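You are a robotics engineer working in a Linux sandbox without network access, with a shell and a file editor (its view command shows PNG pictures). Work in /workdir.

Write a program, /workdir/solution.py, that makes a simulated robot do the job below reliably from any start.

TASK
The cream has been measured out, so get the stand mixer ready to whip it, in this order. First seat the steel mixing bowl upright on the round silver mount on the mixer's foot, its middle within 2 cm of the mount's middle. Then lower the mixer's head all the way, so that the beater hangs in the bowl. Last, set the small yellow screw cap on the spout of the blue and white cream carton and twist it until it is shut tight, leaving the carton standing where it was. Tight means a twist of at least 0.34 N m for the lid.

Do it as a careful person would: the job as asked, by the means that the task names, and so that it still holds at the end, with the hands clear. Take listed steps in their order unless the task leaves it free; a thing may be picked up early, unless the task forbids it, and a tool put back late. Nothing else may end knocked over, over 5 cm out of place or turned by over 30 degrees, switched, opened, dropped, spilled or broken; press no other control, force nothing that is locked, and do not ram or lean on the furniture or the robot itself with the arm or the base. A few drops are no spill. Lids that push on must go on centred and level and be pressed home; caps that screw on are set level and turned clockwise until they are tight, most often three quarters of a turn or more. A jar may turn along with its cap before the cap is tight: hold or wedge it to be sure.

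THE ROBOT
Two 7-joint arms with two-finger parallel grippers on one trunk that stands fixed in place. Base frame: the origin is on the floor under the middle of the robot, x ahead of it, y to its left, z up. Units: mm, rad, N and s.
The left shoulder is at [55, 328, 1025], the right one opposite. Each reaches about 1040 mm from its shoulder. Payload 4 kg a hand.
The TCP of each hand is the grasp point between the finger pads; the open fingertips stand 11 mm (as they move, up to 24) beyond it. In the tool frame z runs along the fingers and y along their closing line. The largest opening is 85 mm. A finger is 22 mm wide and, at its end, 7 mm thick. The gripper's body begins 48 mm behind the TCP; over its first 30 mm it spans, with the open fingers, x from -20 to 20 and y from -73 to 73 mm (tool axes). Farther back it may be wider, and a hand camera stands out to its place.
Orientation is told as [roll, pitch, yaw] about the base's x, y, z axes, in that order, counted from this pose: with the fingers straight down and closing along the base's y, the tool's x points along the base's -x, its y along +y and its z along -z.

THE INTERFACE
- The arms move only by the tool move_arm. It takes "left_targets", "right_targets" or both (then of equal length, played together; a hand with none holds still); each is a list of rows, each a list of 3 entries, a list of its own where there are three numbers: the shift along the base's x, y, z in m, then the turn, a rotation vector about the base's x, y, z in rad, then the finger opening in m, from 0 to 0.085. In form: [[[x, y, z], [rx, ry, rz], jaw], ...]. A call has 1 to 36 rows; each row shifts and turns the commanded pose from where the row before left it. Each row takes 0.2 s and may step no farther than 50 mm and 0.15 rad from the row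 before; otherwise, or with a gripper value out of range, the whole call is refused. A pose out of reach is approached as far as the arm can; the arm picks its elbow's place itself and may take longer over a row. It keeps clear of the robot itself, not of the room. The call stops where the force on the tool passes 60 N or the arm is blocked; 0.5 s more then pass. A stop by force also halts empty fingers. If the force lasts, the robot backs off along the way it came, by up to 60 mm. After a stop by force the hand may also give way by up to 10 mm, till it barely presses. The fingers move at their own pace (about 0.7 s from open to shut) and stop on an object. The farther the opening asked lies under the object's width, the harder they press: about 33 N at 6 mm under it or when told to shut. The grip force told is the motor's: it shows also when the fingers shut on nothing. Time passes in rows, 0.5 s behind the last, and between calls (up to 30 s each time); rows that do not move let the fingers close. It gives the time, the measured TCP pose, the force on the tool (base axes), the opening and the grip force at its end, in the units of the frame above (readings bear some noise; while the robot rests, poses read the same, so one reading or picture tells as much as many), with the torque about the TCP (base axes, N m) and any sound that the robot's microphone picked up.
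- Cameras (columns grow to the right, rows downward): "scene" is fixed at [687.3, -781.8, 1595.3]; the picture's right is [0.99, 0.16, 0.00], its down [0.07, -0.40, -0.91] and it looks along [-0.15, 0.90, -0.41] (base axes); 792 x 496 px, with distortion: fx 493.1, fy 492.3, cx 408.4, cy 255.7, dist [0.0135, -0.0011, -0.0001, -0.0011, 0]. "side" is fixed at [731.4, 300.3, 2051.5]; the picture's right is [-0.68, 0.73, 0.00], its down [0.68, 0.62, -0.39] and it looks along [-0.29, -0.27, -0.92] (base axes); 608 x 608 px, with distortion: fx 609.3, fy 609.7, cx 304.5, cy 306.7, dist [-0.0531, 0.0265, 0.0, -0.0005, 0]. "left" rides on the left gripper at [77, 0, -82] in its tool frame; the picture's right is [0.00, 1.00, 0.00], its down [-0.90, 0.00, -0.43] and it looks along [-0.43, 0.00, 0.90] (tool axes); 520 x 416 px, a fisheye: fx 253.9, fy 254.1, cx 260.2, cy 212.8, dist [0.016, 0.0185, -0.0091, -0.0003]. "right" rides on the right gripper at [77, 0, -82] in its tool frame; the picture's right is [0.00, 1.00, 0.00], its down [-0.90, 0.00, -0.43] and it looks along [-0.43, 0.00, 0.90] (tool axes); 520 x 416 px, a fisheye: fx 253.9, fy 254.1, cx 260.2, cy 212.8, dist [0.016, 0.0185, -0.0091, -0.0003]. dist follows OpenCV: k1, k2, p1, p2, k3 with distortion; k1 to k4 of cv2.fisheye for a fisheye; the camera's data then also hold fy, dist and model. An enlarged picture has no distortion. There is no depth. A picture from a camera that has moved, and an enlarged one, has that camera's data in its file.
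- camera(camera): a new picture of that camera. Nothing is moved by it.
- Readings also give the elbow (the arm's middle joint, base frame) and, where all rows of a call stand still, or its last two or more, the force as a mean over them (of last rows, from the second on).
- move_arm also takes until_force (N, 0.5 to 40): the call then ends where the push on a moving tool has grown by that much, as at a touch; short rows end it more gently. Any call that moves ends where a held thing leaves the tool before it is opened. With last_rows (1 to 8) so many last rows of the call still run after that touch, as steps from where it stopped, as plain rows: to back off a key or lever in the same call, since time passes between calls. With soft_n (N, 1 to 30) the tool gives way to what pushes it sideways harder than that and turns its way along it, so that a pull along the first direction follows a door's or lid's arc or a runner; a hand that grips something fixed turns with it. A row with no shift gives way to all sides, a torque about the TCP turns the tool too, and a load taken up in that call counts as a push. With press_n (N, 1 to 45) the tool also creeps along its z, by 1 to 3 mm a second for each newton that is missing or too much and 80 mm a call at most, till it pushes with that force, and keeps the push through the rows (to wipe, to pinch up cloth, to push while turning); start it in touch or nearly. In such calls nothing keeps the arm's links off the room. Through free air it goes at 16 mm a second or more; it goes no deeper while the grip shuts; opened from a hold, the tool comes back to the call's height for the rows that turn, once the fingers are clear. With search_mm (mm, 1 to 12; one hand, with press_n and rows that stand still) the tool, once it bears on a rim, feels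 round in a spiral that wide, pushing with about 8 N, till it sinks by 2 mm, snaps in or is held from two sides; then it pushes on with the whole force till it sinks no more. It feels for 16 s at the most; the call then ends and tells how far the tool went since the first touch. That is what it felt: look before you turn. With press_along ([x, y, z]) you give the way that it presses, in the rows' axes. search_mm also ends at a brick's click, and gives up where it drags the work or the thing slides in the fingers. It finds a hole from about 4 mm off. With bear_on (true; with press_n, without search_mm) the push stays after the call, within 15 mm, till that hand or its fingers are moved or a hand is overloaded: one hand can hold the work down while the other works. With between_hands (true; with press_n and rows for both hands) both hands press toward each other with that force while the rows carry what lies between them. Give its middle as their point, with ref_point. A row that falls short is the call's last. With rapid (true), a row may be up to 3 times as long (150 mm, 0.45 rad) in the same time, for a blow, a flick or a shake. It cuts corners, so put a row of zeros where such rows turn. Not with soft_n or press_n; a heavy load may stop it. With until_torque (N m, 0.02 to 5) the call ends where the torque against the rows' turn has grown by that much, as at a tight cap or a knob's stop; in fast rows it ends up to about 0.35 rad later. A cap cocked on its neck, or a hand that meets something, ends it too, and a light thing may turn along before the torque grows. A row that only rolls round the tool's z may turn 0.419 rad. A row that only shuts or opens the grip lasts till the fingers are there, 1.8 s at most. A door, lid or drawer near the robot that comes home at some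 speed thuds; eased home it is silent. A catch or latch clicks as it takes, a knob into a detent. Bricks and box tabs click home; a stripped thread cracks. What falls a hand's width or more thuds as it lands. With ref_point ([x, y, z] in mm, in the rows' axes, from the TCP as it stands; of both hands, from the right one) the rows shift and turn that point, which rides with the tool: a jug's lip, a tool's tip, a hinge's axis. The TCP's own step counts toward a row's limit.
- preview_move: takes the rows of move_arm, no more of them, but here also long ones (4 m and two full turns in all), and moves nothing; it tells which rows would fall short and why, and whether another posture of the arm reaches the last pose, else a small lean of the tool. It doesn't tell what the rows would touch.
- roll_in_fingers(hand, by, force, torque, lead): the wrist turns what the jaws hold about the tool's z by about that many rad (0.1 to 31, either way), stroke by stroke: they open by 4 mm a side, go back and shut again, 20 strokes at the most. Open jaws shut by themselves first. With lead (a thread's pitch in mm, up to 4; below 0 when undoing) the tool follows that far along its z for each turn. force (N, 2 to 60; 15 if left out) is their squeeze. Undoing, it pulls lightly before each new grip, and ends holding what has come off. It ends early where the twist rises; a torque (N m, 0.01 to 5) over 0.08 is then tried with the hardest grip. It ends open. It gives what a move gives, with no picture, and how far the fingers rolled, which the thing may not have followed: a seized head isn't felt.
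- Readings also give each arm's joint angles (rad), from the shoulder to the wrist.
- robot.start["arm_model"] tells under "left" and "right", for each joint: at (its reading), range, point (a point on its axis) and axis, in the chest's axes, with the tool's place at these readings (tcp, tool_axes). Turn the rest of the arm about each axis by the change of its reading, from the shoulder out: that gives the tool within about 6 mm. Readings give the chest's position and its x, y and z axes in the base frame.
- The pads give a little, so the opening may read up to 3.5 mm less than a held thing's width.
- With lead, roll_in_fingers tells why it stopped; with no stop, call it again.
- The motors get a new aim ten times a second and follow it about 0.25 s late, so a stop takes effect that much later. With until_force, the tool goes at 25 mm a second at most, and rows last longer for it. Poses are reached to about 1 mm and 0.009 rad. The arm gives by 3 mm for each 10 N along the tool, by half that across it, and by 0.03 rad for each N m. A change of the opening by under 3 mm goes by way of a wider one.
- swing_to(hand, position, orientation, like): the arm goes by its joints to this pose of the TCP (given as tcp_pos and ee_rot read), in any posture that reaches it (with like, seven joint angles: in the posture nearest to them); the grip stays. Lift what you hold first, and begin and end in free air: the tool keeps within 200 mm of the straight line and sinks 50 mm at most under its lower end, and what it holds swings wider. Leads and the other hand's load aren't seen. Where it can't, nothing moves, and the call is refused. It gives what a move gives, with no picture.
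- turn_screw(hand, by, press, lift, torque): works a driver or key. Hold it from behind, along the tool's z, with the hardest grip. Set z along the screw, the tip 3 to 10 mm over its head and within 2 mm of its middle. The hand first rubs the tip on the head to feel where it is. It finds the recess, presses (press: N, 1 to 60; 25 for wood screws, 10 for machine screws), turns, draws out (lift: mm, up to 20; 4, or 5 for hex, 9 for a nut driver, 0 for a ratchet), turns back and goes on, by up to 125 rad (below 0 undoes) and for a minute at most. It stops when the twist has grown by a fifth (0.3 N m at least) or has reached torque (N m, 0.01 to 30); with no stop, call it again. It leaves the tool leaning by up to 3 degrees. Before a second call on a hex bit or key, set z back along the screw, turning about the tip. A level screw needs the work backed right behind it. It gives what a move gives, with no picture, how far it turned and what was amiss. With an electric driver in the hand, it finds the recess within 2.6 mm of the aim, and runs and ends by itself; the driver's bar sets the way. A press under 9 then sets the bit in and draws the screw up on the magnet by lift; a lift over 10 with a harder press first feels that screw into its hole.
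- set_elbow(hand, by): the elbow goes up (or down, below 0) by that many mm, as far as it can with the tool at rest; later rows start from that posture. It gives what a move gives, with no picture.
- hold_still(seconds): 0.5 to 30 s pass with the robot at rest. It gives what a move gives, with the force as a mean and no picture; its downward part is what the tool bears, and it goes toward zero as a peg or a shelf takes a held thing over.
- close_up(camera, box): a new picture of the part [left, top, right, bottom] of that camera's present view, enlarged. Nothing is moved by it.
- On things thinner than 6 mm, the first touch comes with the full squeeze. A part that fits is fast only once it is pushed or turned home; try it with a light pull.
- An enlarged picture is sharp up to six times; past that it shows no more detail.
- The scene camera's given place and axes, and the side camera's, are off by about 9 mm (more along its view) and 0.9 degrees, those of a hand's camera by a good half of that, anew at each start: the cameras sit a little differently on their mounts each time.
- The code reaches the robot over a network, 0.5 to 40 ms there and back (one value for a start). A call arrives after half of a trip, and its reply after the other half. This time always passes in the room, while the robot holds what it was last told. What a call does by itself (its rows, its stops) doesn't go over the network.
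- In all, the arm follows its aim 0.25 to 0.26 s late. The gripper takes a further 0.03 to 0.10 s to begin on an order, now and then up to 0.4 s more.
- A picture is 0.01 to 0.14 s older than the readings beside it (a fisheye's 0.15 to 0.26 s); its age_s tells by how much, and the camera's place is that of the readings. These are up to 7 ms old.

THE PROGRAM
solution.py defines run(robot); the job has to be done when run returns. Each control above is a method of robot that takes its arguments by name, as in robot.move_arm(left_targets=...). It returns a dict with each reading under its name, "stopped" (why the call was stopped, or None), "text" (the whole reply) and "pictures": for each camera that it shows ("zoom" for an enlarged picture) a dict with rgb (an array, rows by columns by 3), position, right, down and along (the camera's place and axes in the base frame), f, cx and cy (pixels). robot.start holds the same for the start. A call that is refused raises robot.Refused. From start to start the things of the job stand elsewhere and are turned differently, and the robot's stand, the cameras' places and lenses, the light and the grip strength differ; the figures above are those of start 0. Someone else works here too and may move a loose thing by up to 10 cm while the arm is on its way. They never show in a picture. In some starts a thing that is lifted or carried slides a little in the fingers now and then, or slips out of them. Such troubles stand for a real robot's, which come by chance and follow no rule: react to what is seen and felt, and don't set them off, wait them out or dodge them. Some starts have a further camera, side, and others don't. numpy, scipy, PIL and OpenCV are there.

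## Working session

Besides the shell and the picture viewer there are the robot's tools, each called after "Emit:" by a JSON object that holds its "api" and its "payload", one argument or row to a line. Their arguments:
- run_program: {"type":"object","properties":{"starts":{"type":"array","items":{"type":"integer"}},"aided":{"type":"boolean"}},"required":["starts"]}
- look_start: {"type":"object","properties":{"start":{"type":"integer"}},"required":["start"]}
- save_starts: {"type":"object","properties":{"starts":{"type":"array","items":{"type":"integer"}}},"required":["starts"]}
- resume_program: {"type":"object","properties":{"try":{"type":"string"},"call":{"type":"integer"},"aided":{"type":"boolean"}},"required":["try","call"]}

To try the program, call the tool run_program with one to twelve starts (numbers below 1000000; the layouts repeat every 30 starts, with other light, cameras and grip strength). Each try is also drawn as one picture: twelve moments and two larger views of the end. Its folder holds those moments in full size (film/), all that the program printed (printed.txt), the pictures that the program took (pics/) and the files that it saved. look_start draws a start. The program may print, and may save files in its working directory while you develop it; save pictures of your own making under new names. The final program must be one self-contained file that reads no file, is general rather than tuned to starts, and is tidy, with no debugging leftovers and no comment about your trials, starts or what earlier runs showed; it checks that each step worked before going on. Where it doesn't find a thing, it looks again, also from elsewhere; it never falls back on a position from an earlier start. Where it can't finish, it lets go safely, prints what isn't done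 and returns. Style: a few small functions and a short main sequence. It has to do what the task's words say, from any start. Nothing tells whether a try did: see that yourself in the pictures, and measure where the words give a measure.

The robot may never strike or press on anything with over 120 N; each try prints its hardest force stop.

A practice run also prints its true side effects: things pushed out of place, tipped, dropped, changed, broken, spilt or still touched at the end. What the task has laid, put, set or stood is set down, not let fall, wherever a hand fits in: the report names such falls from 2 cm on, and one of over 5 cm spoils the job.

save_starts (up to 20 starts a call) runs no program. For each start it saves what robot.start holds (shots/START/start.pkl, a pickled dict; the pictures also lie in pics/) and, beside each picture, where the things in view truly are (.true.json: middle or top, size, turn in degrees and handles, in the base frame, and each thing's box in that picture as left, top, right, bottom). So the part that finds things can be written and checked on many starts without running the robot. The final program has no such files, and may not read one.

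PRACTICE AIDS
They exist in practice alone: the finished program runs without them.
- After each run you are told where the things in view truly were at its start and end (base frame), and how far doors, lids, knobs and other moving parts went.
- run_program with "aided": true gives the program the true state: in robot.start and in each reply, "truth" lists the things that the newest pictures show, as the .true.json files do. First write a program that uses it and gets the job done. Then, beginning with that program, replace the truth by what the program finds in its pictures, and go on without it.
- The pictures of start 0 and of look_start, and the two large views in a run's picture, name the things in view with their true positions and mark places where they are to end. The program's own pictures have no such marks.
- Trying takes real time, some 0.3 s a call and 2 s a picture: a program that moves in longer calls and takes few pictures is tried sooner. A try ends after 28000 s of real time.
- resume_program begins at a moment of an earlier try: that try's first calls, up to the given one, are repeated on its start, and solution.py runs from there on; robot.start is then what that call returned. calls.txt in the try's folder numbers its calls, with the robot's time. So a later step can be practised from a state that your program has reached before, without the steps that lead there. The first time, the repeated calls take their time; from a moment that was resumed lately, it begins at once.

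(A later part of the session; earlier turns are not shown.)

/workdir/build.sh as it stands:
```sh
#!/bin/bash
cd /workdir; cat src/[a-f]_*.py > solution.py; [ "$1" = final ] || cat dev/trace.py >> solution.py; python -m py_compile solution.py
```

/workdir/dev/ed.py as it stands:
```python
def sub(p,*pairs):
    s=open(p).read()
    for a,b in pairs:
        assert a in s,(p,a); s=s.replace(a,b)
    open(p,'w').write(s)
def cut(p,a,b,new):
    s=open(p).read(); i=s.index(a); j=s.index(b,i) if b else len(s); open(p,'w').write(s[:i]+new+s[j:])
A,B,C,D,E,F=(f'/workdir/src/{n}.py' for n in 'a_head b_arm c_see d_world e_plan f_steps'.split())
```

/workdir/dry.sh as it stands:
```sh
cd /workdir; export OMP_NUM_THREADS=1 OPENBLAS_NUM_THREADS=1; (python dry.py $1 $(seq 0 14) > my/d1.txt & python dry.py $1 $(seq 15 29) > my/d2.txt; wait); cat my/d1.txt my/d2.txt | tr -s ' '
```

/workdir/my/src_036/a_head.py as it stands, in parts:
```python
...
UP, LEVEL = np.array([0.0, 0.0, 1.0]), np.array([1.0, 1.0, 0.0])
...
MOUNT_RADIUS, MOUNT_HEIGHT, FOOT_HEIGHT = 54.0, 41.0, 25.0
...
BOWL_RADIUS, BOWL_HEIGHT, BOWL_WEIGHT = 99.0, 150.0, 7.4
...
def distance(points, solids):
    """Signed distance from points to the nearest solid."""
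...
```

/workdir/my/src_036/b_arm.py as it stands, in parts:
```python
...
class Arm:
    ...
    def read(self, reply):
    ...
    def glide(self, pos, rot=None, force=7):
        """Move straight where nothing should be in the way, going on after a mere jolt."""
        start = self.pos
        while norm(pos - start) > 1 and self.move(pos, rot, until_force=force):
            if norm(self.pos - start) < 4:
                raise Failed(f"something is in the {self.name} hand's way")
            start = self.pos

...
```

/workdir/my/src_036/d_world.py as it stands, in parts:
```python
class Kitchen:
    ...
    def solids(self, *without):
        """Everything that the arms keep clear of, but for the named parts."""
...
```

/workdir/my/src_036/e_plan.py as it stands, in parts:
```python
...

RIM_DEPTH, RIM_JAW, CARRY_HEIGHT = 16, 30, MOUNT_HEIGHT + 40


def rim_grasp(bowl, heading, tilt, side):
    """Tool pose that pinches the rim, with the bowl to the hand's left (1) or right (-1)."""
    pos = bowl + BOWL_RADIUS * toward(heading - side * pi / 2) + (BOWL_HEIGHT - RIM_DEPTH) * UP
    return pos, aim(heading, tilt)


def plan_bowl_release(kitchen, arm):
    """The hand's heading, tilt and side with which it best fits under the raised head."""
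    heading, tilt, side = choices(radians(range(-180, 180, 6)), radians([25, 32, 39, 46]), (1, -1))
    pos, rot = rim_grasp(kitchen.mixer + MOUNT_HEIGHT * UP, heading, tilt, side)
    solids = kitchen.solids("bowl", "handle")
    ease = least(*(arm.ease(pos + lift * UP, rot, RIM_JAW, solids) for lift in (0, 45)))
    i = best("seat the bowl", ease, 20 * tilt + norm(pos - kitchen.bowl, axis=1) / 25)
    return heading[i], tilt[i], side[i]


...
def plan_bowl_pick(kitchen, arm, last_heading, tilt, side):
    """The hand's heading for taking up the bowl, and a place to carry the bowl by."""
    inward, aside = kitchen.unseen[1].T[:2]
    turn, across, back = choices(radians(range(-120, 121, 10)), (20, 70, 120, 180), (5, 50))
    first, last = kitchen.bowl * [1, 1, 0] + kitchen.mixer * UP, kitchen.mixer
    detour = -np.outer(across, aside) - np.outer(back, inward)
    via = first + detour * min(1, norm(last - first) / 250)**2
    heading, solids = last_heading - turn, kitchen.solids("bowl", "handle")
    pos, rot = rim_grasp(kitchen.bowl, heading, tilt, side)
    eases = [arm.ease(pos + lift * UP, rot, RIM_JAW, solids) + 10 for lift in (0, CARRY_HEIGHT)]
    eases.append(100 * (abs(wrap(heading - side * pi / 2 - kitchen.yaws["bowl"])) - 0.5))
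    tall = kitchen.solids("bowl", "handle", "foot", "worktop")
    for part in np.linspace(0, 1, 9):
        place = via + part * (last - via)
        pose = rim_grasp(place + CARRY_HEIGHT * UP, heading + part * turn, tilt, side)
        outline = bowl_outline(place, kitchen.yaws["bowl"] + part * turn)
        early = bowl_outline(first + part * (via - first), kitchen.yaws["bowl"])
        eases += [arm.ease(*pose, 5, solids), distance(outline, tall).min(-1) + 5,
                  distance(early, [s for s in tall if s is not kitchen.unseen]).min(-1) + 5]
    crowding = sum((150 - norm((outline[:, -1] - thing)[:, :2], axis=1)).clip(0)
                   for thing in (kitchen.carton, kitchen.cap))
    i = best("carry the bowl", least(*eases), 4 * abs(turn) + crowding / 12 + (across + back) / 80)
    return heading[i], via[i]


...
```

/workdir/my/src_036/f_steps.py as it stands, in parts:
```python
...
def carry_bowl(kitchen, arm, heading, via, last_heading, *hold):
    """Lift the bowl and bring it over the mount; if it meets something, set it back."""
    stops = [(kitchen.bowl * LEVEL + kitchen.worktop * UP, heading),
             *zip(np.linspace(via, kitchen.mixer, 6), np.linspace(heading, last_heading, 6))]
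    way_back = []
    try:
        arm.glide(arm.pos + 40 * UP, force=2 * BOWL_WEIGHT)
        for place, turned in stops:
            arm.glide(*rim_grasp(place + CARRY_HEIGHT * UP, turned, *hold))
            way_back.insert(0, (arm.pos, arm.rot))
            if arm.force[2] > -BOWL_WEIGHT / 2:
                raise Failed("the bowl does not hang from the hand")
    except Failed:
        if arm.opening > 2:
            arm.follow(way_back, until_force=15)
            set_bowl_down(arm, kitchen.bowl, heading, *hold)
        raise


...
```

```bash
cd /workdir && python - <<'E'
exec(open('dev/ed.py').read())
sub(E,('''RIM_DEPTH, RIM_JAW, CARRY_HEIGHT = 16, 30, MOUNT_HEIGHT + 40
''','''RIM_DEPTH, RIM_JAW, BOWL_LIFT = 16, 30, 40
'''),('''def plan_bowl_release(''','''def carried(kitchen, place):
    """Where the bowl hangs over a place: low, as it is full, and rising toward the mixer's foot."""
    to_foot = distance(place, kitchen.solids("bowl", "handle", "worktop", "unseen"))
    return place + np.multiply.outer(BOWL_LIFT + np.clip(58 - 0.45 * to_foot, 0, MOUNT_HEIGHT), UP)


def plan_bowl_release('''),
("for lift in (0, CARRY_HEIGHT)]","for lift in (0, 80)]"),
("rim_grasp(place + CARRY_HEIGHT * UP, heading + part * turn, tilt, side)","rim_grasp(carried(kitchen, place), heading + part * turn, tilt, side)"))
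sub(F,("np.linspace(via, kitchen.mixer, 6), np.linspace(heading, last_heading, 6)","np.linspace(via, kitchen.mixer, 7), np.linspace(heading, last_heading, 7)"),
("arm.glide(arm.pos + 40 * UP, force=2 * BOWL_WEIGHT)","arm.glide(arm.pos + BOWL_LIFT * UP, force=2 * BOWL_WEIGHT)"),
("rim_grasp(place + CARRY_HEIGHT * UP, turned, *hold)","rim_grasp(carried(kitchen, place), turned, *hold)"))
E
grep -n CARRY_HEIGHT src/*.py dev/trouble.py; awk 'length>100' src/*.py; bash dry.sh 0 > my/new2.txt; diff <(cut -d'|' -f1 my/new.txt) <(cut -d'|' -f1 my/new2.txt); grep -c FAIL my/new2.txt; ./build.sh
```

```text
6c6
< 5 seat14 [54 46]+1 carr19 
---
> 5 seat14 [54 46]+1 carr21 
0
```

Emit:
{"api": "run_program", "payload": {
  "starts": [218,244,255,268],
  "aided": true
}}

```text
start 218: the program ran to its end; ended at 488 s after 303 calls; force stops 0; side effects: none; picture: runs/038_start218/film.png
truly, at the start (base frame, mm): mixer bowl middle [549.0, -232.0, 985.0], turned 90.0 degrees; stand mixer middle [764.0, 70.0, 1022.0], turned -88.0 degrees; stand mixer head middle [860.0, 74.0, 1272.0], turned to 49.9 degrees (shut 0.0, open 50.0); double cream carton middle [679.0, 280.0, 976.0], turned -12.0 degrees; microwave door middle [656.0, -494.0, 1061.0], turned to 0.0 degrees (shut 0.0, open 100.0); stand mixer beater middle [690.0, 67.0, 1234.0], turned to 0.0 degrees (shut 0.0, open 180.0)
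truly, at the end (base frame, mm): mixer bowl middle [688.0, 78.0, 1026.0], turned 137.0 degrees; stand mixer middle [764.0, 70.0, 1022.0], turned -88.0 degrees; stand mixer head middle [775.0, 71.0, 1196.0], turned to -0.0 degrees (shut 0.0, open 50.0); double cream carton middle [679.0, 280.0, 976.0], turned -10.0 degrees
truly, parts that move: stand mixer head turns from 0 (shut) to 50 (open) degrees: 49.9 at the start, -0 to 49.9 on the way, -0 at the end; microwave door turns from 0 (shut) to 100 (open) degrees: 0 at the start, 0 to 0 on the way, 0 at the end; stand mixer beater turns from 0 (shut) to 180 (open) degrees: 0 at the start, 0 to 0 on the way, 0 at the end; microwave turntable turns from 0 (shut) to 90 (open) degrees: 0 at the start, 0 to 0 on the way, 0 at the end; microwave time dial turns from 0 (shut) to 330 (open) degrees: -0 at the start, -0 to -0 on the way, -0 at the end; microwave stop button slides from 0 (shut) to 2 (open) mm: -0 at the start, -0 to -0 on the way, -0 at the end; microwave start button slides from 0 (shut) to 2 (open) mm: -0 at the start, -0 to -0 on the way, -0 at the end; stand mixer speed dial turns from 0 (shut) to 120 (open) degrees: 0 at the start, 0 to 0 on the way, 0 at the end
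The bowl is seated, 4 mm from its place on the mount.
The head is down.
The cap is tight: 0.51 N m after 265 degrees.

start 244: the program ran to its end; ended at 475 s after 284 calls; force stops 0; side effects: none; picture: runs/038_start244/film.png
truly, at the start (base frame, mm): mixer bowl middle [551.0, -306.0, 985.0], turned 90.0 degrees; stand mixer middle [680.0, -35.0, 1022.0], turned -90.0 degrees; stand mixer head middle [776.0, -35.0, 1272.0], turned to 49.9 degrees (shut 0.0, open 50.0); double cream carton middle [781.0, 233.0, 977.0], turned 5.0 degrees; microwave door middle [656.0, -594.0, 1061.0], turned to 0.0 degrees (shut 0.0, open 100.0); stand mixer beater middle [606.0, -35.0, 1234.0], turned to 0.0 degrees (shut 0.0, open 180.0)
truly, at the end (base frame, mm): mixer bowl middle [598.0, -27.0, 1026.0], turned 131.0 degrees; stand mixer middle [680.0, -35.0, 1022.0], turned -90.0 degrees; stand mixer head middle [691.0, -35.0, 1196.0], turned to -0.0 degrees (shut 0.0, open 50.0); double cream carton middle [781.0, 232.0, 977.0], turned 5.0 degrees
truly, parts that move: stand mixer head turns from 0 (shut) to 50 (open) degrees: 49.9 at the start, -0 to 49.9 on the way, -0 at the end; microwave door turns from 0 (shut) to 100 (open) degrees: 0 at the start, 0 to 0 on the way, 0 at the end; stand mixer beater turns from 0 (shut) to 180 (open) degrees: 0 at the start, 0 to 0 on the way, 0 at the end; stand mixer speed dial turns from 0 (shut) to 120 (open) degrees: 0 at the start, 0 to 0 on the way, 0 at the end; microwave turntable turns from 0 (shut) to 90 (open) degrees: 0 at the start, 0 to 0 on the way, 0 at the end; microwave time dial turns from 0 (shut) to 330 (open) degrees: -0 at the start, -0 to -0 on the way, -0 at the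 end; microwave stop button slides from 0 (shut) to 2 (open) mm: -0 at the start, -0 to -0 on the way, -0 at the end; tap spout turns from 0 (shut) to 60 (open) degrees: 0 at the start, 0 to 0 on the way, 0 at the end
The bowl is seated, 2 mm from its place on the mount.
The head is down.
The cap is tight: 0.47 N m after 265 degrees.

start 255: the program ran to its end; ended at 484 s after 286 calls; force stops 0; side effects: none; picture: runs/038_start255/film.png
truly, at the start (base frame, mm): mixer bowl middle [515.0, -273.0, 985.0], turned 90.0 degrees; stand mixer middle [688.0, -30.0, 1022.0], turned -90.0 degrees; stand mixer head middle [784.0, -30.0, 1272.0], turned to 50.0 degrees (shut 0.0, open 50.0); double cream carton middle [450.0, 33.0, 976.0], turned -174.0 degrees; microwave door middle [606.0, -544.0, 1061.0], turned to 0.0 degrees (shut 0.0, open 100.0); stand mixer beater middle [614.0, -30.0, 1234.0], turned to 0.0 degrees (shut 0.0, open 180.0); lid middle [720.0, 190.0, 915.0], turned 90.0 degrees
truly, at the end (base frame, mm): mixer bowl middle [611.0, -24.0, 1026.0], turned 131.0 degrees; stand mixer middle [688.0, -30.0, 1022.0], turned -90.0 degrees; stand mixer head middle [699.0, -30.0, 1196.0], turned to -0.0 degrees (shut 0.0, open 50.0); double cream carton middle [450.0, 32.0, 976.0], turned -174.0 degrees; microwave door middle [606.0, -544.0, 1061.0], turned to 0.0 degrees (shut 0.0, open 100.0)
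truly, parts that move: stand mixer head turns from 0 (shut) to 50 (open) degrees: 50 at the start, -0 to 50 on the way, -0 at the end; microwave door turns from 0 (shut) to 100 (open) degrees: 0 at the start, 0 to 0 on the way, 0 at the end; stand mixer beater turns from 0 (shut) to 180 (open) degrees: 0 at the start, 0 to 0 on the way, 0 at the end; stand mixer speed dial turns from 0 (shut) to 120 (open) degrees: 0 at the start, 0 to 0 on the way, 0 at the end; microwave turntable turns from 0 (shut) to 90 (open) degrees: 0 at the start, 0 to 0 on the way, 0 at the end; microwave time dial turns from 0 (shut) to 330 (open) degrees: -0 at the start, -0 to -0 on the way, -0 at the end; microwave stop button slides from 0 (shut) to 2 (open) mm: -0 at the start, -0 to -0 on the way, -0 at the end; microwave start button slides from 0 (shut) to 2 (open) mm: -0 at the start, -0 to -0 on the way, -0 at the end
The bowl is seated, 4 mm from its place on the mount.
The head is down.
The cap is tight: 0.46 N m after 261 degrees.

start 268: the program ran to its end; ended at 544 s after 303 calls; force stops 0; side effects: none; picture: runs/038_start268/film.png
truly, at the start (base frame, mm): mixer bowl middle [465.0, -223.0, 985.0], turned 90.0 degrees; stand mixer middle [710.0, -33.0, 1022.0], turned 0.0 degrees; stand mixer head middle [710.0, 63.0, 1272.0], turned to 49.9 degrees (shut 0.0, open 50.0); double cream carton middle [463.0, 266.0, 976.0], turned -130.0 degrees; microwave door middle [556.0, -494.0, 1061.0], turned to 0.0 degrees (shut 0.0, open 100.0); lid middle [670.0, 240.0, 915.0], turned 90.0 degrees; stand mixer beater middle [710.0, -107.0, 1234.0], turned to 0.0 degrees (shut 0.0, open 180.0); microwave turntable middle [737.0, -502.0, 958.0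], turned to 0.0 degrees (shut 0.0, open 90.0); microwave time dial middle [531.0, -738.0, 1067.0], turned to -0.0 degrees (shut 0.0, open 330.0); microwave stop button middle [540.0, -716.0, 959.0], slid to -0.0 (shut 0.0, open 2.0)
truly, at the end (base frame, mm): mixer bowl middle [716.0, -98.0, 1026.0], turned 44.0 degrees; stand mixer middle [710.0, -33.0, 1022.0], turned 0.0 degrees; stand mixer head middle [710.0, -22.0, 1196.0], turned to -0.0 degrees (shut 0.0, open 50.0); double cream carton middle [463.0, 268.0, 976.0], turned -120.0 degrees; microwave door middle [556.0, -494.0, 1061.0], turned to 0.0 degrees (shut 0.0, open 100.0); lid middle [463.0, 268.0, 1041.0], turned -165.0 degrees; microwave time dial middle [531.0, -738.0, 1067.0], turned to -0.0 degrees (shut 0.0, open 330.0)
truly, parts that move: stand mixer head turns from 0 (shut) to 50 (open) degrees: 49.9 at the start, -0 to 49.9 on the way, -0 at the end; microwave door turns from 0 (shut) to 100 (open) degrees: 0 at the start, 0 to 0 on the way, 0 at the end; stand mixer beater turns from 0 (shut) to 180 (open) degrees: 0 at the start, 0 to 0 on the way, 0 at the end; microwave turntable turns from 0 (shut) to 90 (open) degrees: 0 at the start, 0 to 0 on the way, 0 at the end; microwave time dial turns from 0 (shut) to 330 (open) degrees: -0 at the start, -0 to -0 on the way, -0 at the end; microwave stop button slides from 0 (shut) to 2 (open) mm: -0 at the start, -0 to -0 on the way, -0 at the end; microwave start button slides from 0 (shut) to 2 (open) mm: -0 at the start, -0 to -0 on the way, -0 at the end; tap spout turns from 0 (shut) to 60 (open) degrees: 0 at the start, 0 to 0 on the way, 0 at the end
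Trouble: something is in the right hand's way
The bowl is seated, 7 mm from its place on the mount.
The head is down.
The cap is tight: 0.48 N m after 261 degrees.
```

```bash
cd /workdir && f() { grep "pinch_bowl/grip\|carry_bowl\|set_bowl\|FAILED\|plan_bowl" runs/038_start$1/trace.txt | sed 's/stopped in row \([0-9]*\).*/STOP \1/; s/\/glide\/move//' | cut -c1-150 | head -$2; }; f 268 34; echo; f 218 14
```

```text
   plan_bowl_release [-66.  46.] 1.0
   plan_bowl_pick -26.0 [ 417.4 -213.1  910.7]
#43 71.3 r pinch_bowl/grip [ 353.  -235.4 1420.6] F[-0.4  0.8 -0.7] T[0.04, -0.01, 0.01] o30.1 g0.0
#52 89.0 r pinch_bowl/grip [ 421.7 -328.7 1045.1] F[1.9 1.5 3.3] T[0.21, -0.05, -0.14] o7.5 g27.3
#53 91.5 r carry_bowl [ 420.7 -329.8 1084.2] F[ 0.5 -0.7 -7.1] T[-0.58, 0.32, 0.02] o9.0 g27.4
#54 94.6 r carry_bowl [ 374.  -302.1 1084.3] F[ 0.3  0.4 -8.8] T[-0.59, 0.29, -0.01] o9.3 g27.6
#55 97.3 r carry_bowl [ 412.3 -278.7 1089. ] F[-0.6  0.3 -7. ] T[-0.57, 0.37, 0.01] o9.3 g27.8
#56 100.0 r carry_bowl [ 446.9 -255.1 1109.2] F[ 0.   0.6 -7.7] T[-0.6, 0.28, -0.18] o9.3 g28.4 STOP 6
#57 101.2 r carry_bowl [ 452.9 -252.4 1109.7] F[-0.3  0.4 -7.4] T[-0.45, 0.37, 0.0] o10.6 g27.8
#58 104.0 r carry_bowl [ 489.7 -227.2 1124.4] F[ 0.3  0.4 -7.2] T[-0.4, 0.44, -0.02] o10.6 g27.7
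#59 106.2 r carry_bowl [ 513.6 -210.5 1128.1] F[-1.3 -0.8 -2.8] T[-0.27, 0.48, 0.09] o10.9 g27.7 STOP 5
#60 107.3 r carry_bowl [ 514.7 -210.  1128.7] F[-2.4 -0.4 -2.8] T[-0.3, 0.46, 0.04] o10.9 g28.1 STOP 2
!! FAILED something is in the right hand's way
#61 117.4 r carry_bowl [ 418.4 -328.2 1080.9] F[-5.5  2.7 -4.8] T[-0.21, 0.51, 0.35] o8.5 g27.2
#62 118.5 r carry_bowl/set_bowl_down/touch_down [ 418.8 -328.6 1079. ] F[-4.2  0.2 -3.3] T[-0.28, 0.44, 0.28] o7.7 g27.5 STOP 3
#63 120.7 r carry_bowl/set_bowl_down [ 426.3 -317.8 1083.9] F[-4.1  2.  -3.9] T[-0.26, 0.46, 0.33] o8.6 g27.8
#64 124.9 r carry_bowl/set_bowl_down [ 422.4 -323.5 1063.7] F[-4.6  3.1 -2.6] T[-0.29, 0.1, 0.37] o6.3 g28.1 STOP 19
   plan_bowl_release [-66.  46.] 1.0
   plan_bowl_pick -26.0 [ 421.4 -211.1  910.7]
#76 147.5 r pinch_bowl/grip [ 318.7 -497.  1378.2] F[-0.2  0.2  0.3] T[-0.05, 0.0, 0.0] o30.0 g0.0
#85 164.4 r pinch_bowl/grip [ 425.8 -326.  1045.4] F[0.6 1.8 2.8] T[0.21, -0.03, -0.07] o7.6 g27.0
#86 167.0 r carry_bowl [ 425.  -327.2 1084.3] F[ 0.1 -0.7 -6.2] T[-0.54, 0.27, 0.02] o10.8 g28.1
#87 170.1 r carry_bowl [ 378.6 -300.5 1085.3] F[ 0.6 -0.1 -7.9] T[-0.57, 0.24, 0.01] o11.4 g27.1
#88 172.8 r carry_bowl [ 415.3 -275.1 1089.3] F[-0.1 -0.9 -8. ] T[-0.52, 0.29, 0.01] o11.4 g27.8
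#89 175.8 r carry_bowl [ 454.1 -251.8 1112.2] F[ 0.9  0.8 -7.1] T[-0.51, 0.39, -0.05] o11.4 g27.5
#90 178.7 r carry_bowl [ 493.5 -223.7 1125.6] F[-0.1  0.2 -7.3] T[-0.45, 0.4, 0.0] o11.4 g27.9
#91 181.7 r carry_bowl [ 533.3 -199.6 1124.2] F[ 0.1 -0.5 -6.2] T[-0.38, 0.46, -0.01] o11.4 g28.2
#92 185.4 r carry_bowl [ 575.3 -170.1 1126.9] F[ 0.1 -0.1 -7.3] T[-0.34, 0.51, 0.0] o11.4 g27.6
#93 188.4 r carry_bowl [ 617.7 -142.3 1126.2] F[ 0.1  0.2 -6.6] T[-0.27, 0.58, 0.02] o11.4 g27.6
#94 190.6 r set_bowl_down/touch_down/move [ 617.3 -142.7 1114.9] F[-0.6 -0.2 -6.1] T[-0.24, 0.54, 0.0] o10.7 g27.5 STOP 8
#95 192.5 r set_bowl_down [ 627.6 -140.  1119.7] F[-0.9  0.7 -7.8] T[-0.28, 0.56, -0.04] o10.7 g28.0
#96 197.2 r set_bowl_down [ 613.6 -145.4 1090. ] F[-1.7 -1.3  2.2] T[0.23, 0.28, 0.11] o6.9 g27.9

   plan_bowl_release [48. 46.] 1.0
   plan_bowl_pick -2.0 [ 498.3 -235.   910.7]
#43 72.5 r pinch_bowl/grip [ 353.3 -235.1 1420.8] F[-0.8  0.  -0.3] T[0.02, 0.01, -0.01] o30.5 g0.2
#50 86.0 r pinch_bowl/grip [ 547.1 -347.5 1045.1] F[0.5 2.2 2.4] T[0.15, 0.09, -0.04] o8.1 g35.9
#51 89.3 r carry_bowl [ 547.4 -348.7 1084.9] F[-0.6  0.4 -6.8] T[-0.7, 0.04, -0.01] o8.1 g35.8
#52 92.4 r carry_bowl [ 495.6 -333.8 1084.4] F[ 0.1  0.1 -5.5] T[-0.72, 0.01, 0.0] o8.1 g35.7
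#53 96.1 r carry_bowl [ 540.8 -282.6 1085.7] F[ 0.5  0.4 -7.2] T[-0.7, -0.05, 0.0] o8.1 g36.0
#54 100.7 r carry_bowl [ 587.1 -229.  1100.5] F[-0.1  0.4 -7.5] T[-0.7, -0.16, 0.01] o8.1 g35.8
#55 104.6 r carry_bowl [ 636.8 -175.  1126.9] F[-0.5  0.4 -7.4] T[-0.69, -0.28, -0.02] o8.6 g36.2
#56 108.5 r carry_bowl [ 680.8 -117.4 1123.7] F[ 0.7  0.3 -8. ] T[-0.61, -0.41, -0.04] o8.6 g35.3
#57 113.1 r carry_bowl [ 724.2  -60.2 1126.3] F[ 1.1 -0.4 -7.5] T[-0.53, -0.41, 0.03] o8.6 g35.5
#58 117.1 r carry_bowl [ 767.     1.4 1124.3] F[-0.4 -0.6 -7.4] T[-0.44, -0.53, 0.0] o8.6 g35.5
#59 121.6 r set_bowl_down/touch_down/move [ 766.     2.  1090.2] F[-0.5 -1.2 -4.3] T[-0.29, -0.36, 0.03] o7.1 g35.7 STOP 20
#60 123.2 r set_bowl_down [ 767.9    1.9 1094.7] F[ 0.9 -0.3 -6.6] T[-0.43, -0.52, -0.01] o7.1 g35.9
```

```bash
cd /workdir && ./build.sh final && cp solution.py my/final_039.py
```

```text
(no output)
```

Emit:
{"api": "run_program", "payload": {
  "starts": [300,303,305,306,309,312,313,314,317,318,319,322]
}}

```text
start 300: the program ran to its end; ended at 471 s after 273 calls; force stops 0; side effects: none; picture: runs/039_start300/film.png
truly, at the start (base frame, mm): mixer bowl middle [515.0, -223.0, 985.0], turned 90.0 degrees; stand mixer middle [688.0, 20.0, 1022.0], turned -90.0 degrees; stand mixer head middle [784.0, 20.0, 1272.0], turned to 50.0 degrees (shut 0.0, open 50.0); double cream carton middle [599.0, 285.0, 976.0], turned 67.0 degrees; microwave door middle [606.0, -494.0, 1061.0], turned to 0.0 degrees (shut 0.0, open 100.0); stand mixer beater middle [614.0, 20.0, 1234.0], turned to 0.0 degrees (shut 0.0, open 180.0); lid middle [720.0, 240.0, 915.0], turned 90.0 degrees
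truly, at the end (base frame, mm): mixer bowl middle [610.0, 26.0, 1026.0], turned 132.0 degrees; stand mixer middle [688.0, 20.0, 1022.0], turned -90.0 degrees; stand mixer head middle [699.0, 20.0, 1196.0], turned to -0.0 degrees (shut 0.0, open 50.0); double cream carton middle [599.0, 286.0, 976.0], turned 68.0 degrees; microwave door middle [606.0, -494.0, 1061.0], turned to 0.0 degrees (shut 0.0, open 100.0)
truly, parts that move: stand mixer head turns from 0 (shut) to 50 (open) degrees: 50 at the start, -0 to 50 on the way, -0 at the end; microwave door turns from 0 (shut) to 100 (open) degrees: 0 at the start, 0 to 0 on the way, 0 at the end; stand mixer beater turns from 0 (shut) to 180 (open) degrees: 0 at the start, 0 to 0 on the way, 0 at the end; microwave turntable turns from 0 (shut) to 90 (open) degrees: 0 at the start, 0 to 0 on the way, 0 at the end; microwave time dial turns from 0 (shut) to 330 (open) degrees: -0 at the start, -0 to -0 on the way, -0 at the end; microwave stop button slides from 0 (shut) to 2 (open) mm: -0 at the start, -0 to -0 on the way, -0 at the end; stand mixer speed dial turns from 0 (shut) to 120 (open) degrees: 0 at the start, 0 to 0 on the way, 0 at the end; microwave start button slides from 0 (shut) to 2 (open) mm: -0 at the start, -0 to -0 on the way, -0 at the end
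The bowl is seated, 4 mm from its place on the mount.
The head is down.
The cap is tight: 0.49 N m after 265 degrees.

start 303: the program ran to its end; ended at 485 s after 289 calls; force stops 0; side effects: none; picture: runs/039_start303/film.png
truly, at the start (base frame, mm): mixer bowl middle [503.0, -244.0, 985.0], turned 90.0 degrees; stand mixer middle [688.0, 20.0, 1022.0], turned -90.0 degrees; stand mixer head middle [784.0, 20.0, 1272.0], turned to 50.0 degrees (shut 0.0, open 50.0); double cream carton middle [461.0, 214.0, 976.0], turned -91.0 degrees; microwave door middle [606.0, -494.0, 1061.0], turned to 0.0 degrees (shut 0.0, open 100.0); stand mixer beater middle [614.0, 20.0, 1234.0], turned to 0.0 degrees (shut 0.0, open 180.0); lid middle [720.0, 240.0, 915.0], turned 90.0 degrees
truly, at the end (base frame, mm): mixer bowl middle [603.0, 21.0, 1026.0], turned 161.0 degrees; stand mixer middle [688.0, 20.0, 1022.0], turned -90.0 degrees; stand mixer head middle [699.0, 20.0, 1196.0], turned to -0.0 degrees (shut 0.0, open 50.0); double cream carton middle [460.0, 215.0, 976.0], turned -84.0 degrees; microwave door middle [606.0, -494.0, 1061.0], turned to 0.0 degrees (shut 0.0, open 100.0)
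truly, parts that move: stand mixer head turns from 0 (shut) to 50 (open) degrees: 50 at the start, -0 to 50 on the way, -0 at the end; microwave door turns from 0 (shut) to 100 (open) degrees: 0 at the start, 0 to 0 on the way, 0 at the end; stand mixer beater turns from 0 (shut) to 180 (open) degrees: 0 at the start, 0 to 0 on the way, 0 at the end; microwave time dial turns from 0 (shut) to 330 (open) degrees: -0 at the start, -0 to -0 on the way, -0 at the end; microwave stop button slides from 0 (shut) to 2 (open) mm: -0 at the start, -0 to -0 on the way, -0 at the end; microwave turntable turns from 0 (shut) to 90 (open) degrees: 0 at the start, 0 to 0 on the way, 0 at the end; microwave start button slides from 0 (shut) to 2 (open) mm: -0 at the start, -0 to -0 on the way, -0 at the end; tap spout turns from 0 (shut) to 60 (open) degrees: 0 at the start, 0 to 0 on the way, 0 at the end
The bowl is seated, 4 mm from its place on the mount.
The head is down.
The cap is tight: 0.54 N m after 268 degrees.

start 305: the program ran to its end; ended at 476 s after 278 calls; force stops 0; side effects: none; picture: runs/039_start305/film.png
truly, at the start (base frame, mm): mixer bowl middle [448.0, -242.0, 985.0], turned 90.0 degrees; stand mixer middle [653.0, 46.0, 1022.0], turned -80.0 degrees; stand mixer head middle [747.0, 63.0, 1272.0], turned to 49.9 degrees (shut 0.0, open 50.0); double cream carton middle [509.0, 266.0, 976.0], turned 133.0 degrees; microwave door middle [556.0, -494.0, 1061.0], turned to 0.0 degrees (shut 0.0, open 100.0); lid middle [670.0, 240.0, 915.0], turned 90.0 degrees; stand mixer beater middle [580.0, 33.0, 1234.0], turned to 0.0 degrees (shut 0.0, open 180.0); microwave turntable middle [737.0, -502.0, 958.0], turned to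 0.0 degrees (shut 0.0, open 90.0); microwave time dial middle [531.0, -738.0, 1067.0], turned to -0.0 degrees (shut 0.0, open 330.0); microwave stop button middle [540.0, -716.0, 959.0], slid to -0.0 (shut 0.0, open 2.0)
truly, at the end (base frame, mm): mixer bowl middle [576.0, 38.0, 1026.0], turned 141.0 degrees; stand mixer middle [653.0, 46.0, 1022.0], turned -80.0 degrees; stand mixer head middle [664.0, 48.0, 1196.0], turned to -0.0 degrees (shut 0.0, open 50.0); double cream carton middle [509.0, 266.0, 976.0], turned 132.0 degrees; microwave door middle [556.0, -494.0, 1061.0], turned to 0.0 degrees (shut 0.0, open 100.0); microwave time dial middle [531.0, -738.0, 1067.0], turned to -0.0 degrees (shut 0.0, open 330.0); lid middle [509.0, 266.0, 1041.0], turned -169.0 degrees
truly, parts that move: stand mixer head turns from 0 (shut) to 50 (open) degrees: 49.9 at the start, -0 to 49.9 on the way, -0 at the end; microwave door turns from 0 (shut) to 100 (open) degrees: 0 at the start, 0 to 0 on the way, 0 at the end; stand mixer beater turns from 0 (shut) to 180 (open) degrees: 0 at the start, 0 to 0 on the way, 0 at the end; microwave turntable turns from 0 (shut) to 90 (open) degrees: 0 at the start, 0 to 0 on the way, 0 at the end; microwave time dial turns from 0 (shut) to 330 (open) degrees: -0 at the start, -0 to -0 on the way, -0 at the end; microwave stop button slides from 0 (shut) to 2 (open) mm: -0 at the start, -0 to -0 on the way, -0 at the end; microwave start button slides from 0 (shut) to 2 (open) mm: -0 at the start, -0 to -0 on the way, -0 at the end; stand mixer speed dial turns from 0 (shut) to 120 (open) degrees: 0 at the start, 0 to 0 on the way, 0 at the end
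The bowl is seated, 4 mm from its place on the mount.
The head is down.
The cap is tight: 0.49 N m after 265 degrees.

start 306: the program ran to its end; ended at 487 s after 297 calls; force stops 0; side effects: none; picture: runs/039_start306/film.png
truly, at the start (base frame, mm): mixer bowl middle [565.0, -273.0, 985.0], turned 90.0 degrees; stand mixer middle [738.0, -30.0, 1022.0], turned -90.0 degrees; stand mixer head middle [834.0, -30.0, 1272.0], turned to 50.0 degrees (shut 0.0, open 50.0); double cream carton middle [657.0, 221.0, 976.0], turned 156.0 degrees; microwave door middle [656.0, -544.0, 1061.0], turned to 0.0 degrees (shut 0.0, open 100.0); stand mixer beater middle [664.0, -30.0, 1234.0], turned to 0.0 degrees (shut 0.0, open 180.0)
truly, at the end (base frame, mm): mixer bowl middle [662.0, -17.0, 1026.0], turned 119.0 degrees; stand mixer middle [738.0, -30.0, 1022.0], turned -90.0 degrees; stand mixer head middle [749.0, -30.0, 1196.0], turned to -0.0 degrees (shut 0.0, open 50.0); double cream carton middle [657.0, 223.0, 976.0], turned 157.0 degrees
truly, parts that move: stand mixer head turns from 0 (shut) to 50 (open) degrees: 50 at the start, -0 to 50 on the way, -0 at the end; microwave door turns from 0 (shut) to 100 (open) degrees: 0 at the start, 0 to 0 on the way, 0 at the end; stand mixer beater turns from 0 (shut) to 180 (open) degrees: 0 at the start, 0 to 0 on the way, 0 at the end; microwave turntable turns from 0 (shut) to 90 (open) degrees: 0 at the start, 0 to 0 on the way, 0 at the end; microwave time dial turns from 0 (shut) to 330 (open) degrees: -0 at the start, -0 to -0 on the way, -0 at the end; microwave stop button slides from 0 (shut) to 2 (open) mm: -0 at the start, -0 to -0 on the way, -0 at the end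; stand mixer speed dial turns from 0 (shut) to 120 (open) degrees: 0 at the start, 0 to 0 on the way, 0 at the end; microwave start button slides from 0 (shut) to 2 (open) mm: -0 at the start, -0 to -0 on the way, -0 at the end
The bowl is seated, 0 mm from its place on the mount.
Trouble: it found no way there; nothing moved
The head is down.
The cap is tight: 0.47 N m after 265 degrees.

start 309: the program ran to its end; ended at 463 s after 277 calls; force stops 0; side effects: none; picture: runs/039_start309/film.png
truly, at the start (base frame, mm): mixer bowl middle [515.0, -273.0, 985.0], turned 90.0 degrees; stand mixer middle [688.0, -30.0, 1022.0], turned -90.0 degrees; stand mixer head middle [784.0, -30.0, 1272.0], turned to 50.0 degrees (shut 0.0, open 50.0); double cream carton middle [676.0, 269.0, 976.0], turned -74.0 degrees; microwave door middle [606.0, -544.0, 1061.0], turned to 0.0 degrees (shut 0.0, open 100.0); stand mixer beater middle [614.0, -30.0, 1234.0], turned to 0.0 degrees (shut 0.0, open 180.0); lid middle [720.0, 190.0, 915.0], turned 90.0 degrees
truly, at the end (base frame, mm): mixer bowl middle [609.0, -24.0, 1026.0], turned 132.0 degrees; stand mixer middle [688.0, -30.0, 1022.0], turned -90.0 degrees; stand mixer head middle [699.0, -30.0, 1196.0], turned to -0.0 degrees (shut 0.0, open 50.0); double cream carton middle [677.0, 267.0, 976.0], turned -67.0 degrees; microwave door middle [606.0, -544.0, 1061.0], turned to 0.0 degrees (shut 0.0, open 100.0)
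truly, parts that move: stand mixer head turns from 0 (shut) to 50 (open) degrees: 50 at the start, -0 to 50 on the way, -0 at the end; microwave door turns from 0 (shut) to 100 (open) degrees: 0 at the start, 0 to 0 on the way, 0 at the end; stand mixer beater turns from 0 (shut) to 180 (open) degrees: 0 at the start, 0 to 0 on the way, 0 at the end; stand mixer speed dial turns from 0 (shut) to 120 (open) degrees: 0 at the start, 0 to 0 on the way, 0 at the end; microwave turntable turns from 0 (shut) to 90 (open) degrees: 0 at the start, 0 to 0 on the way, 0 at the end; microwave time dial turns from 0 (shut) to 330 (open) degrees: -0 at the start, -0 to -0 on the way, -0 at the end; microwave stop button slides from 0 (shut) to 2 (open) mm: -0 at the start, -0 to -0 on the way, -0 at the end; microwave start button slides from 0 (shut) to 2 (open) mm: -0 at the start, -0 to -0 on the way, -0 at the end
The bowl is seated, 4 mm from its place on the mount.
The head is down.
The cap is tight: 0.50 N m after 265 degrees.

start 312: the program ran to its end; ended at 517 s after 310 calls; force stops 0; side effects: none; picture: runs/039_start312/film.png
truly, at the start (base frame, mm): mixer bowl middle [615.0, -273.0, 985.0], turned 90.0 degrees; stand mixer middle [788.0, -30.0, 1022.0], turned -90.0 degrees; stand mixer head middle [884.0, -30.0, 1272.0], turned to 50.0 degrees (shut 0.0, open 50.0); double cream carton middle [683.0, 263.0, 976.0], turned -63.0 degrees; microwave door middle [706.0, -544.0, 1061.0], turned to 0.0 degrees (shut 0.0, open 100.0)
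truly, at the end (base frame, mm): mixer bowl middle [709.0, -22.0, 1026.0], turned 132.0 degrees; stand mixer middle [788.0, -30.0, 1022.0], turned -90.0 degrees; stand mixer head middle [799.0, -30.0, 1196.0], turned to -0.0 degrees (shut 0.0, open 50.0); double cream carton middle [691.0, 279.0, 977.0], turned -66.0 degrees
truly, parts that move: stand mixer head turns from 0 (shut) to 50 (open) degrees: 50 at the start, -0 to 50 on the way, -0 at the end; microwave door turns from 0 (shut) to 100 (open) degrees: 0 at the start, 0 to 0 on the way, 0 at the end; stand mixer beater turns from 0 (shut) to 180 (open) degrees: 0 at the start, 0 to 0 on the way, 0 at the end; microwave turntable turns from 0 (shut) to 90 (open) degrees: 0 at the start, 0 to 0 on the way, 0 at the end; microwave time dial turns from 0 (shut) to 330 (open) degrees: -0 at the start, -0 to -0 on the way, -0 at the end; microwave stop button slides from 0 (shut) to 2 (open) mm: -0 at the start, -0 to -0 on the way, -0 at the end; stand mixer speed dial turns from 0 (shut) to 120 (open) degrees: 0 at the start, 0 to 0 on the way, 0 at the end; microwave start button slides from 0 (shut) to 2 (open) mm: -0 at the start, -0 to -0 on the way, -0 at the end
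The bowl is seated, 4 mm from its place on the mount.
The head is down.
The cap is tight: 0.46 N m after 265 degrees.

start 313: the program ran to its end; ended at 450 s after 263 calls; force stops 0; side effects: none; picture: runs/039_start313/film.png
truly, at the start (base frame, mm): mixer bowl middle [565.0, -223.0, 985.0], turned 90.0 degrees; stand mixer middle [738.0, 20.0, 1022.0], turned -90.0 degrees; stand mixer head middle [834.0, 20.0, 1272.0], turned to 50.0 degrees (shut 0.0, open 50.0); double cream carton middle [547.0, 318.0, 976.0], turned -13.0 degrees; microwave door middle [656.0, -494.0, 1061.0], turned to 0.0 degrees (shut 0.0, open 100.0); stand mixer beater middle [664.0, 20.0, 1234.0], turned to 0.0 degrees (shut 0.0, open 180.0)
truly, at the end (base frame, mm): mixer bowl middle [663.0, 32.0, 1026.0], turned 130.0 degrees; stand mixer middle [738.0, 20.0, 1022.0], turned -90.0 degrees; stand mixer head middle [749.0, 20.0, 1196.0], turned to -0.0 degrees (shut 0.0, open 50.0); double cream carton middle [548.0, 319.0, 976.0], turned -17.0 degrees; lid middle [548.0, 319.0, 1041.0], turned -173.0 degrees
truly, parts that move: stand mixer head turns from 0 (shut) to 50 (open) degrees: 50 at the start, -0 to 50 on the way, -0 at the end; microwave door turns from 0 (shut) to 100 (open) degrees: 0 at the start, 0 to 0 on the way, 0 at the end; stand mixer beater turns from 0 (shut) to 180 (open) degrees: 0 at the start, 0 to 0 on the way, 0 at the end; microwave turntable turns from 0 (shut) to 90 (open) degrees: 0 at the start, 0 to 0 on the way, 0 at the end; microwave time dial turns from 0 (shut) to 330 (open) degrees: -0 at the start, -0 to -0 on the way, -0 at the end; microwave stop button slides from 0 (shut) to 2 (open) mm: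 -0 at the start, -0 to -0 on the way, -0 at the end; stand mixer speed dial turns from 0 (shut) to 120 (open) degrees: 0 at the start, 0 to 0 on the way, 0 at the end; microwave start button slides from 0 (shut) to 2 (open) mm: -0 at the start, -0 to -0 on the way, -0 at the end
The bowl is seated, 4 mm from its place on the mount.
The head is down.
The cap is tight: 0.43 N m after 265 degrees.

start 314: the program ran to its end; ended at 264 s after 138 calls; force stops 0; side effects: none; picture: runs/039_start314/film.png
truly, at the start (base frame, mm): mixer bowl middle [515.0, -323.0, 985.0], turned 90.0 degrees; stand mixer middle [688.0, -80.0, 1022.0], turned -90.0 degrees; stand mixer head middle [784.0, -80.0, 1272.0], turned to 50.0 degrees (shut 0.0, open 50.0); double cream carton middle [515.0, 96.0, 976.0], turned -158.0 degrees; microwave door middle [606.0, -594.0, 1061.0], turned to 0.0 degrees (shut 0.0, open 100.0); stand mixer beater middle [614.0, -80.0, 1234.0], turned to 0.0 degrees (shut 0.0, open 180.0)
truly, at the end (base frame, mm): mixer bowl middle [627.0, -50.0, 1026.0], turned 150.0 degrees; stand mixer middle [688.0, -80.0, 1022.0], turned -90.0 degrees; stand mixer head middle [784.0, -80.0, 1272.0], turned to 50.0 degrees (shut 0.0, open 50.0); double cream carton middle [515.0, 96.0, 976.0], turned -158.0 degrees; microwave door middle [606.0, -594.0, 1061.0], turned to 0.0 degrees (shut 0.0, open 100.0)
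truly, parts that move: stand mixer head turns from 0 (shut) to 50 (open) degrees: 50 at the start, 49.9 to 50 on the way, 50 at the end; microwave door turns from 0 (shut) to 100 (open) degrees: 0 at the start, 0 to 0 on the way, 0 at the end; stand mixer beater turns from 0 (shut) to 180 (open) degrees: 0 at the start, 0 to 0 on the way, 0 at the end; microwave time dial turns from 0 (shut) to 330 (open) degrees: -0 at the start, -0 to -0 on the way, -0 at the end; microwave turntable turns from 0 (shut) to 90 (open) degrees: 0 at the start, 0 to 0 on the way, 0 at the end; microwave stop button slides from 0 (shut) to 2 (open) mm: -0 at the start, -0 to -0 on the way, -0 at the end; stand mixer speed dial turns from 0 (shut) to 120 (open) degrees: 0 at the start, 0 to 0 on the way, 0 at the end
Trouble: something is in the right hand's way
Trouble: something is in the right hand's way
Trouble: something is in the right hand's way
Trouble: something is in the right hand's way
Trouble: something is in the right hand's way
Not done: seating the bowl, lowering the head, capping the carton

start 317: the program ran to its end; ended at 699 s after 415 calls; force stops 0; side effects: none; picture: runs/039_start317/film.png
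truly, at the start (base frame, mm): mixer bowl middle [515.0, -223.0, 985.0], turned 90.0 degrees; stand mixer middle [779.0, -40.0, 1022.0], turned -4.0 degrees; stand mixer head middle [785.0, 56.0, 1272.0], turned to 49.9 degrees (shut 0.0, open 50.0); double cream carton middle [545.0, 212.0, 976.0], turned -165.0 degrees; microwave door middle [606.0, -494.0, 1061.0], turned to 0.0 degrees (shut 0.0, open 100.0); lid middle [720.0, 240.0, 915.0], turned 90.0 degrees
truly, at the end (base frame, mm): mixer bowl middle [788.0, -103.0, 1026.0], turned 39.0 degrees; stand mixer middle [779.0, -40.0, 1022.0], turned -4.0 degrees; stand mixer head middle [779.0, -29.0, 1196.0], turned to -0.0 degrees (shut 0.0, open 50.0); double cream carton middle [546.0, 211.0, 976.0], turned -164.0 degrees; microwave door middle [606.0, -494.0, 1061.0], turned to 0.0 degrees (shut 0.0, open 100.0)
truly, parts that move: stand mixer head turns from 0 (shut) to 50 (open) degrees: 49.9 at the start, -0 to 49.9 on the way, -0 at the end; microwave door turns from 0 (shut) to 100 (open) degrees: 0 at the start, 0 to 0 on the way, 0 at the end; stand mixer beater turns from 0 (shut) to 180 (open) degrees: 0 at the start, 0 to 0 on the way, 0 at the end; microwave turntable turns from 0 (shut) to 90 (open) degrees: 0 at the start, 0 to 0 on the way, 0 at the end; tap spout turns from 0 (shut) to 60 (open) degrees: 0 at the start, 0 to 0 on the way, 0 at the end; tap lever turns from 0 (shut) to 40 (open) degrees: -0 at the start, -0 to -0 on the way, -0 at the end; microwave time dial turns from 0 (shut) to 330 (open) degrees: -0 at the start, -0 to -0 on the way, -0 at the end
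The bowl is seated, 3 mm from its place on the mount.
The head is down.
Trouble: something has slipped out of the left hand
The cap is tight: 0.50 N m after 265 degrees.

start 318: the program ran to its end; ended at 460 s after 278 calls; force stops 0; side effects: none; picture: runs/039_start318/film.png
truly, at the start (base frame, mm): mixer bowl middle [451.0, -289.0, 985.0], turned 90.0 degrees; stand mixer middle [662.0, 3.0, 1022.0], turned -84.0 degrees; stand mixer head middle [757.0, 13.0, 1272.0], turned to 49.9 degrees (shut 0.0, open 50.0); double cream carton middle [415.0, 65.0, 976.0], turned 97.0 degrees; microwave door middle [556.0, -544.0, 1061.0], turned to 0.0 degrees (shut 0.0, open 100.0); lid middle [670.0, 190.0, 915.0], turned 90.0 degrees; stand mixer beater middle [588.0, -4.0, 1234.0], turned to 0.0 degrees (shut 0.0, open 180.0)
truly, at the end (base frame, mm): mixer bowl middle [585.0, 3.0, 1026.0], turned 132.0 degrees; stand mixer middle [662.0, 3.0, 1022.0], turned -84.0 degrees; stand mixer head middle [673.0, 4.0, 1196.0], turned to -0.0 degrees (shut 0.0, open 50.0); double cream carton middle [415.0, 64.0, 976.0], turned 102.0 degrees; microwave door middle [556.0, -544.0, 1061.0], turned to 0.0 degrees (shut 0.0, open 100.0)
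truly, parts that move: stand mixer head turns from 0 (shut) to 50 (open) degrees: 49.9 at the start, -0 to 49.9 on the way, -0 at the end; microwave door turns from 0 (shut) to 100 (open) degrees: 0 at the start, 0 to 0 on the way, 0 at the end; stand mixer beater turns from 0 (shut) to 180 (open) degrees: 0 at the start, 0 to 0 on the way, 0 at the end; microwave turntable turns from 0 (shut) to 90 (open) degrees: 0 at the start, 0 to 0 on the way, 0 at the end; microwave time dial turns from 0 (shut) to 330 (open) degrees: -0 at the start, -0 to -0 on the way, -0 at the end; microwave start button slides from 0 (shut) to 2 (open) mm: -0 at the start, -0 to -0 on the way, -0 at the end; stand mixer speed dial turns from 0 (shut) to 120 (open) degrees: 0 at the start, 0 to 0 on the way, 0 at the end; tap spout turns from 0 (shut) to 60 (open) degrees: 0 at the start, 0 to 0 on the way, 0 at the end
The bowl is seated, 4 mm from its place on the mount.
The head is down.
The cap is tight: 0.47 N m after 265 degrees.

start 319: the program ran to its end; ended at 467 s after 280 calls; force stops 0; side effects: none; picture: runs/039_start319/film.png
truly, at the start (base frame, mm): mixer bowl middle [515.0, -273.0, 985.0], turned 90.0 degrees; stand mixer middle [688.0, -30.0, 1022.0], turned -90.0 degrees; stand mixer head middle [784.0, -30.0, 1272.0], turned to 50.0 degrees (shut 0.0, open 50.0); double cream carton middle [617.0, 192.0, 976.0], turned -138.0 degrees; microwave door middle [606.0, -544.0, 1061.0], turned to 0.0 degrees (shut 0.0, open 100.0); stand mixer beater middle [614.0, -30.0, 1234.0], turned to 0.0 degrees (shut 0.0, open 180.0); lid middle [720.0, 190.0, 915.0], turned 90.0 degrees
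truly, at the end (base frame, mm): mixer bowl middle [608.0, -19.0, 1026.0], turned 138.0 degrees; stand mixer middle [688.0, -30.0, 1022.0], turned -90.0 degrees; stand mixer head middle [699.0, -30.0, 1196.0], turned to -0.0 degrees (shut 0.0, open 50.0); double cream carton middle [616.0, 191.0, 976.0], turned -149.0 degrees; microwave door middle [606.0, -544.0, 1061.0], turned to 0.0 degrees (shut 0.0, open 100.0)
truly, parts that move: stand mixer head turns from 0 (shut) to 50 (open) degrees: 50 at the start, -0 to 50 on the way, -0 at the end; microwave door turns from 0 (shut) to 100 (open) degrees: 0 at the start, 0 to 0 on the way, 0 at the end; stand mixer beater turns from 0 (shut) to 180 (open) degrees: 0 at the start, 0 to 0 on the way, 0 at the end; stand mixer speed dial turns from 0 (shut) to 120 (open) degrees: 0 at the start, 0 to 0 on the way, 0 at the end; microwave turntable turns from 0 (shut) to 90 (open) degrees: 0 at the start, 0 to 0 on the way, 0 at the end; microwave time dial turns from 0 (shut) to 330 (open) degrees: -0 at the start, -0 to -0 on the way, -0 at the end; microwave stop button slides from 0 (shut) to 2 (open) mm: -0 at the start, -0 to -0 on the way, -0 at the end; microwave start button slides from 0 (shut) to 2 (open) mm: -0 at the start, -0 to -0 on the way, -0 at the end
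The bowl is seated, 2 mm from its place on the mount.
The head is down.
The cap is tight: 0.47 N m after 275 degrees.

start 322: the program ran to its end; ended at 456 s after 277 calls; force stops 0; side effects: none; picture: runs/039_start322/film.png
truly, at the start (base frame, mm): mixer bowl middle [498.0, -300.0, 985.0], turned 90.0 degrees; stand mixer middle [688.0, -30.0, 1022.0], turned -90.0 degrees; stand mixer head middle [784.0, -30.0, 1272.0], turned to 50.0 degrees (shut 0.0, open 50.0); double cream carton middle [729.0, 255.0, 976.0], turned -90.0 degrees; microwave door middle [606.0, -544.0, 1061.0], turned to 0.0 degrees (shut 0.0, open 100.0); stand mixer beater middle [614.0, -30.0, 1234.0], turned to 0.0 degrees (shut 0.0, open 180.0); lid middle [720.0, 190.0, 915.0], turned 90.0 degrees
truly, at the end (base frame, mm): mixer bowl middle [609.0, -25.0, 1026.0], turned 132.0 degrees; stand mixer middle [688.0, -30.0, 1022.0], turned -90.0 degrees; stand mixer head middle [699.0, -30.0, 1196.0], turned to -0.0 degrees (shut 0.0, open 50.0); double cream carton middle [729.0, 254.0, 976.0], turned -87.0 degrees; microwave door middle [606.0, -544.0, 1061.0], turned to 0.0 degrees (shut 0.0, open 100.0)
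truly, parts that move: stand mixer head turns from 0 (shut) to 50 (open) degrees: 50 at the start, -0 to 50 on the way, -0 at the end; microwave door turns from 0 (shut) to 100 (open) degrees: 0 at the start, 0 to 0 on the way, 0 at the end; stand mixer beater turns from 0 (shut) to 180 (open) degrees: 0 at the start, 0 to 0 on the way, 0 at the end; stand mixer speed dial turns from 0 (shut) to 120 (open) degrees: 0 at the start, 0 to 0 on the way, 0 at the end; microwave time dial turns from 0 (shut) to 330 (open) degrees: -0 at the start, -0 to -0 on the way, -0 at the end; microwave turntable turns from 0 (shut) to 90 (open) degrees: 0 at the start, 0 to 0 on the way, 0 at the end; microwave stop button slides from 0 (shut) to 2 (open) mm: -0 at the start, -0 to -0 on the way, -0 at the end; microwave start button slides from 0 (shut) to 2 (open) mm: -0 at the start, -0 to -0 on the way, -0 at the end
The bowl is seated, 6 mm from its place on the mount.
The head is down.
The cap is tight: 0.41 N m after 261 degrees.
```

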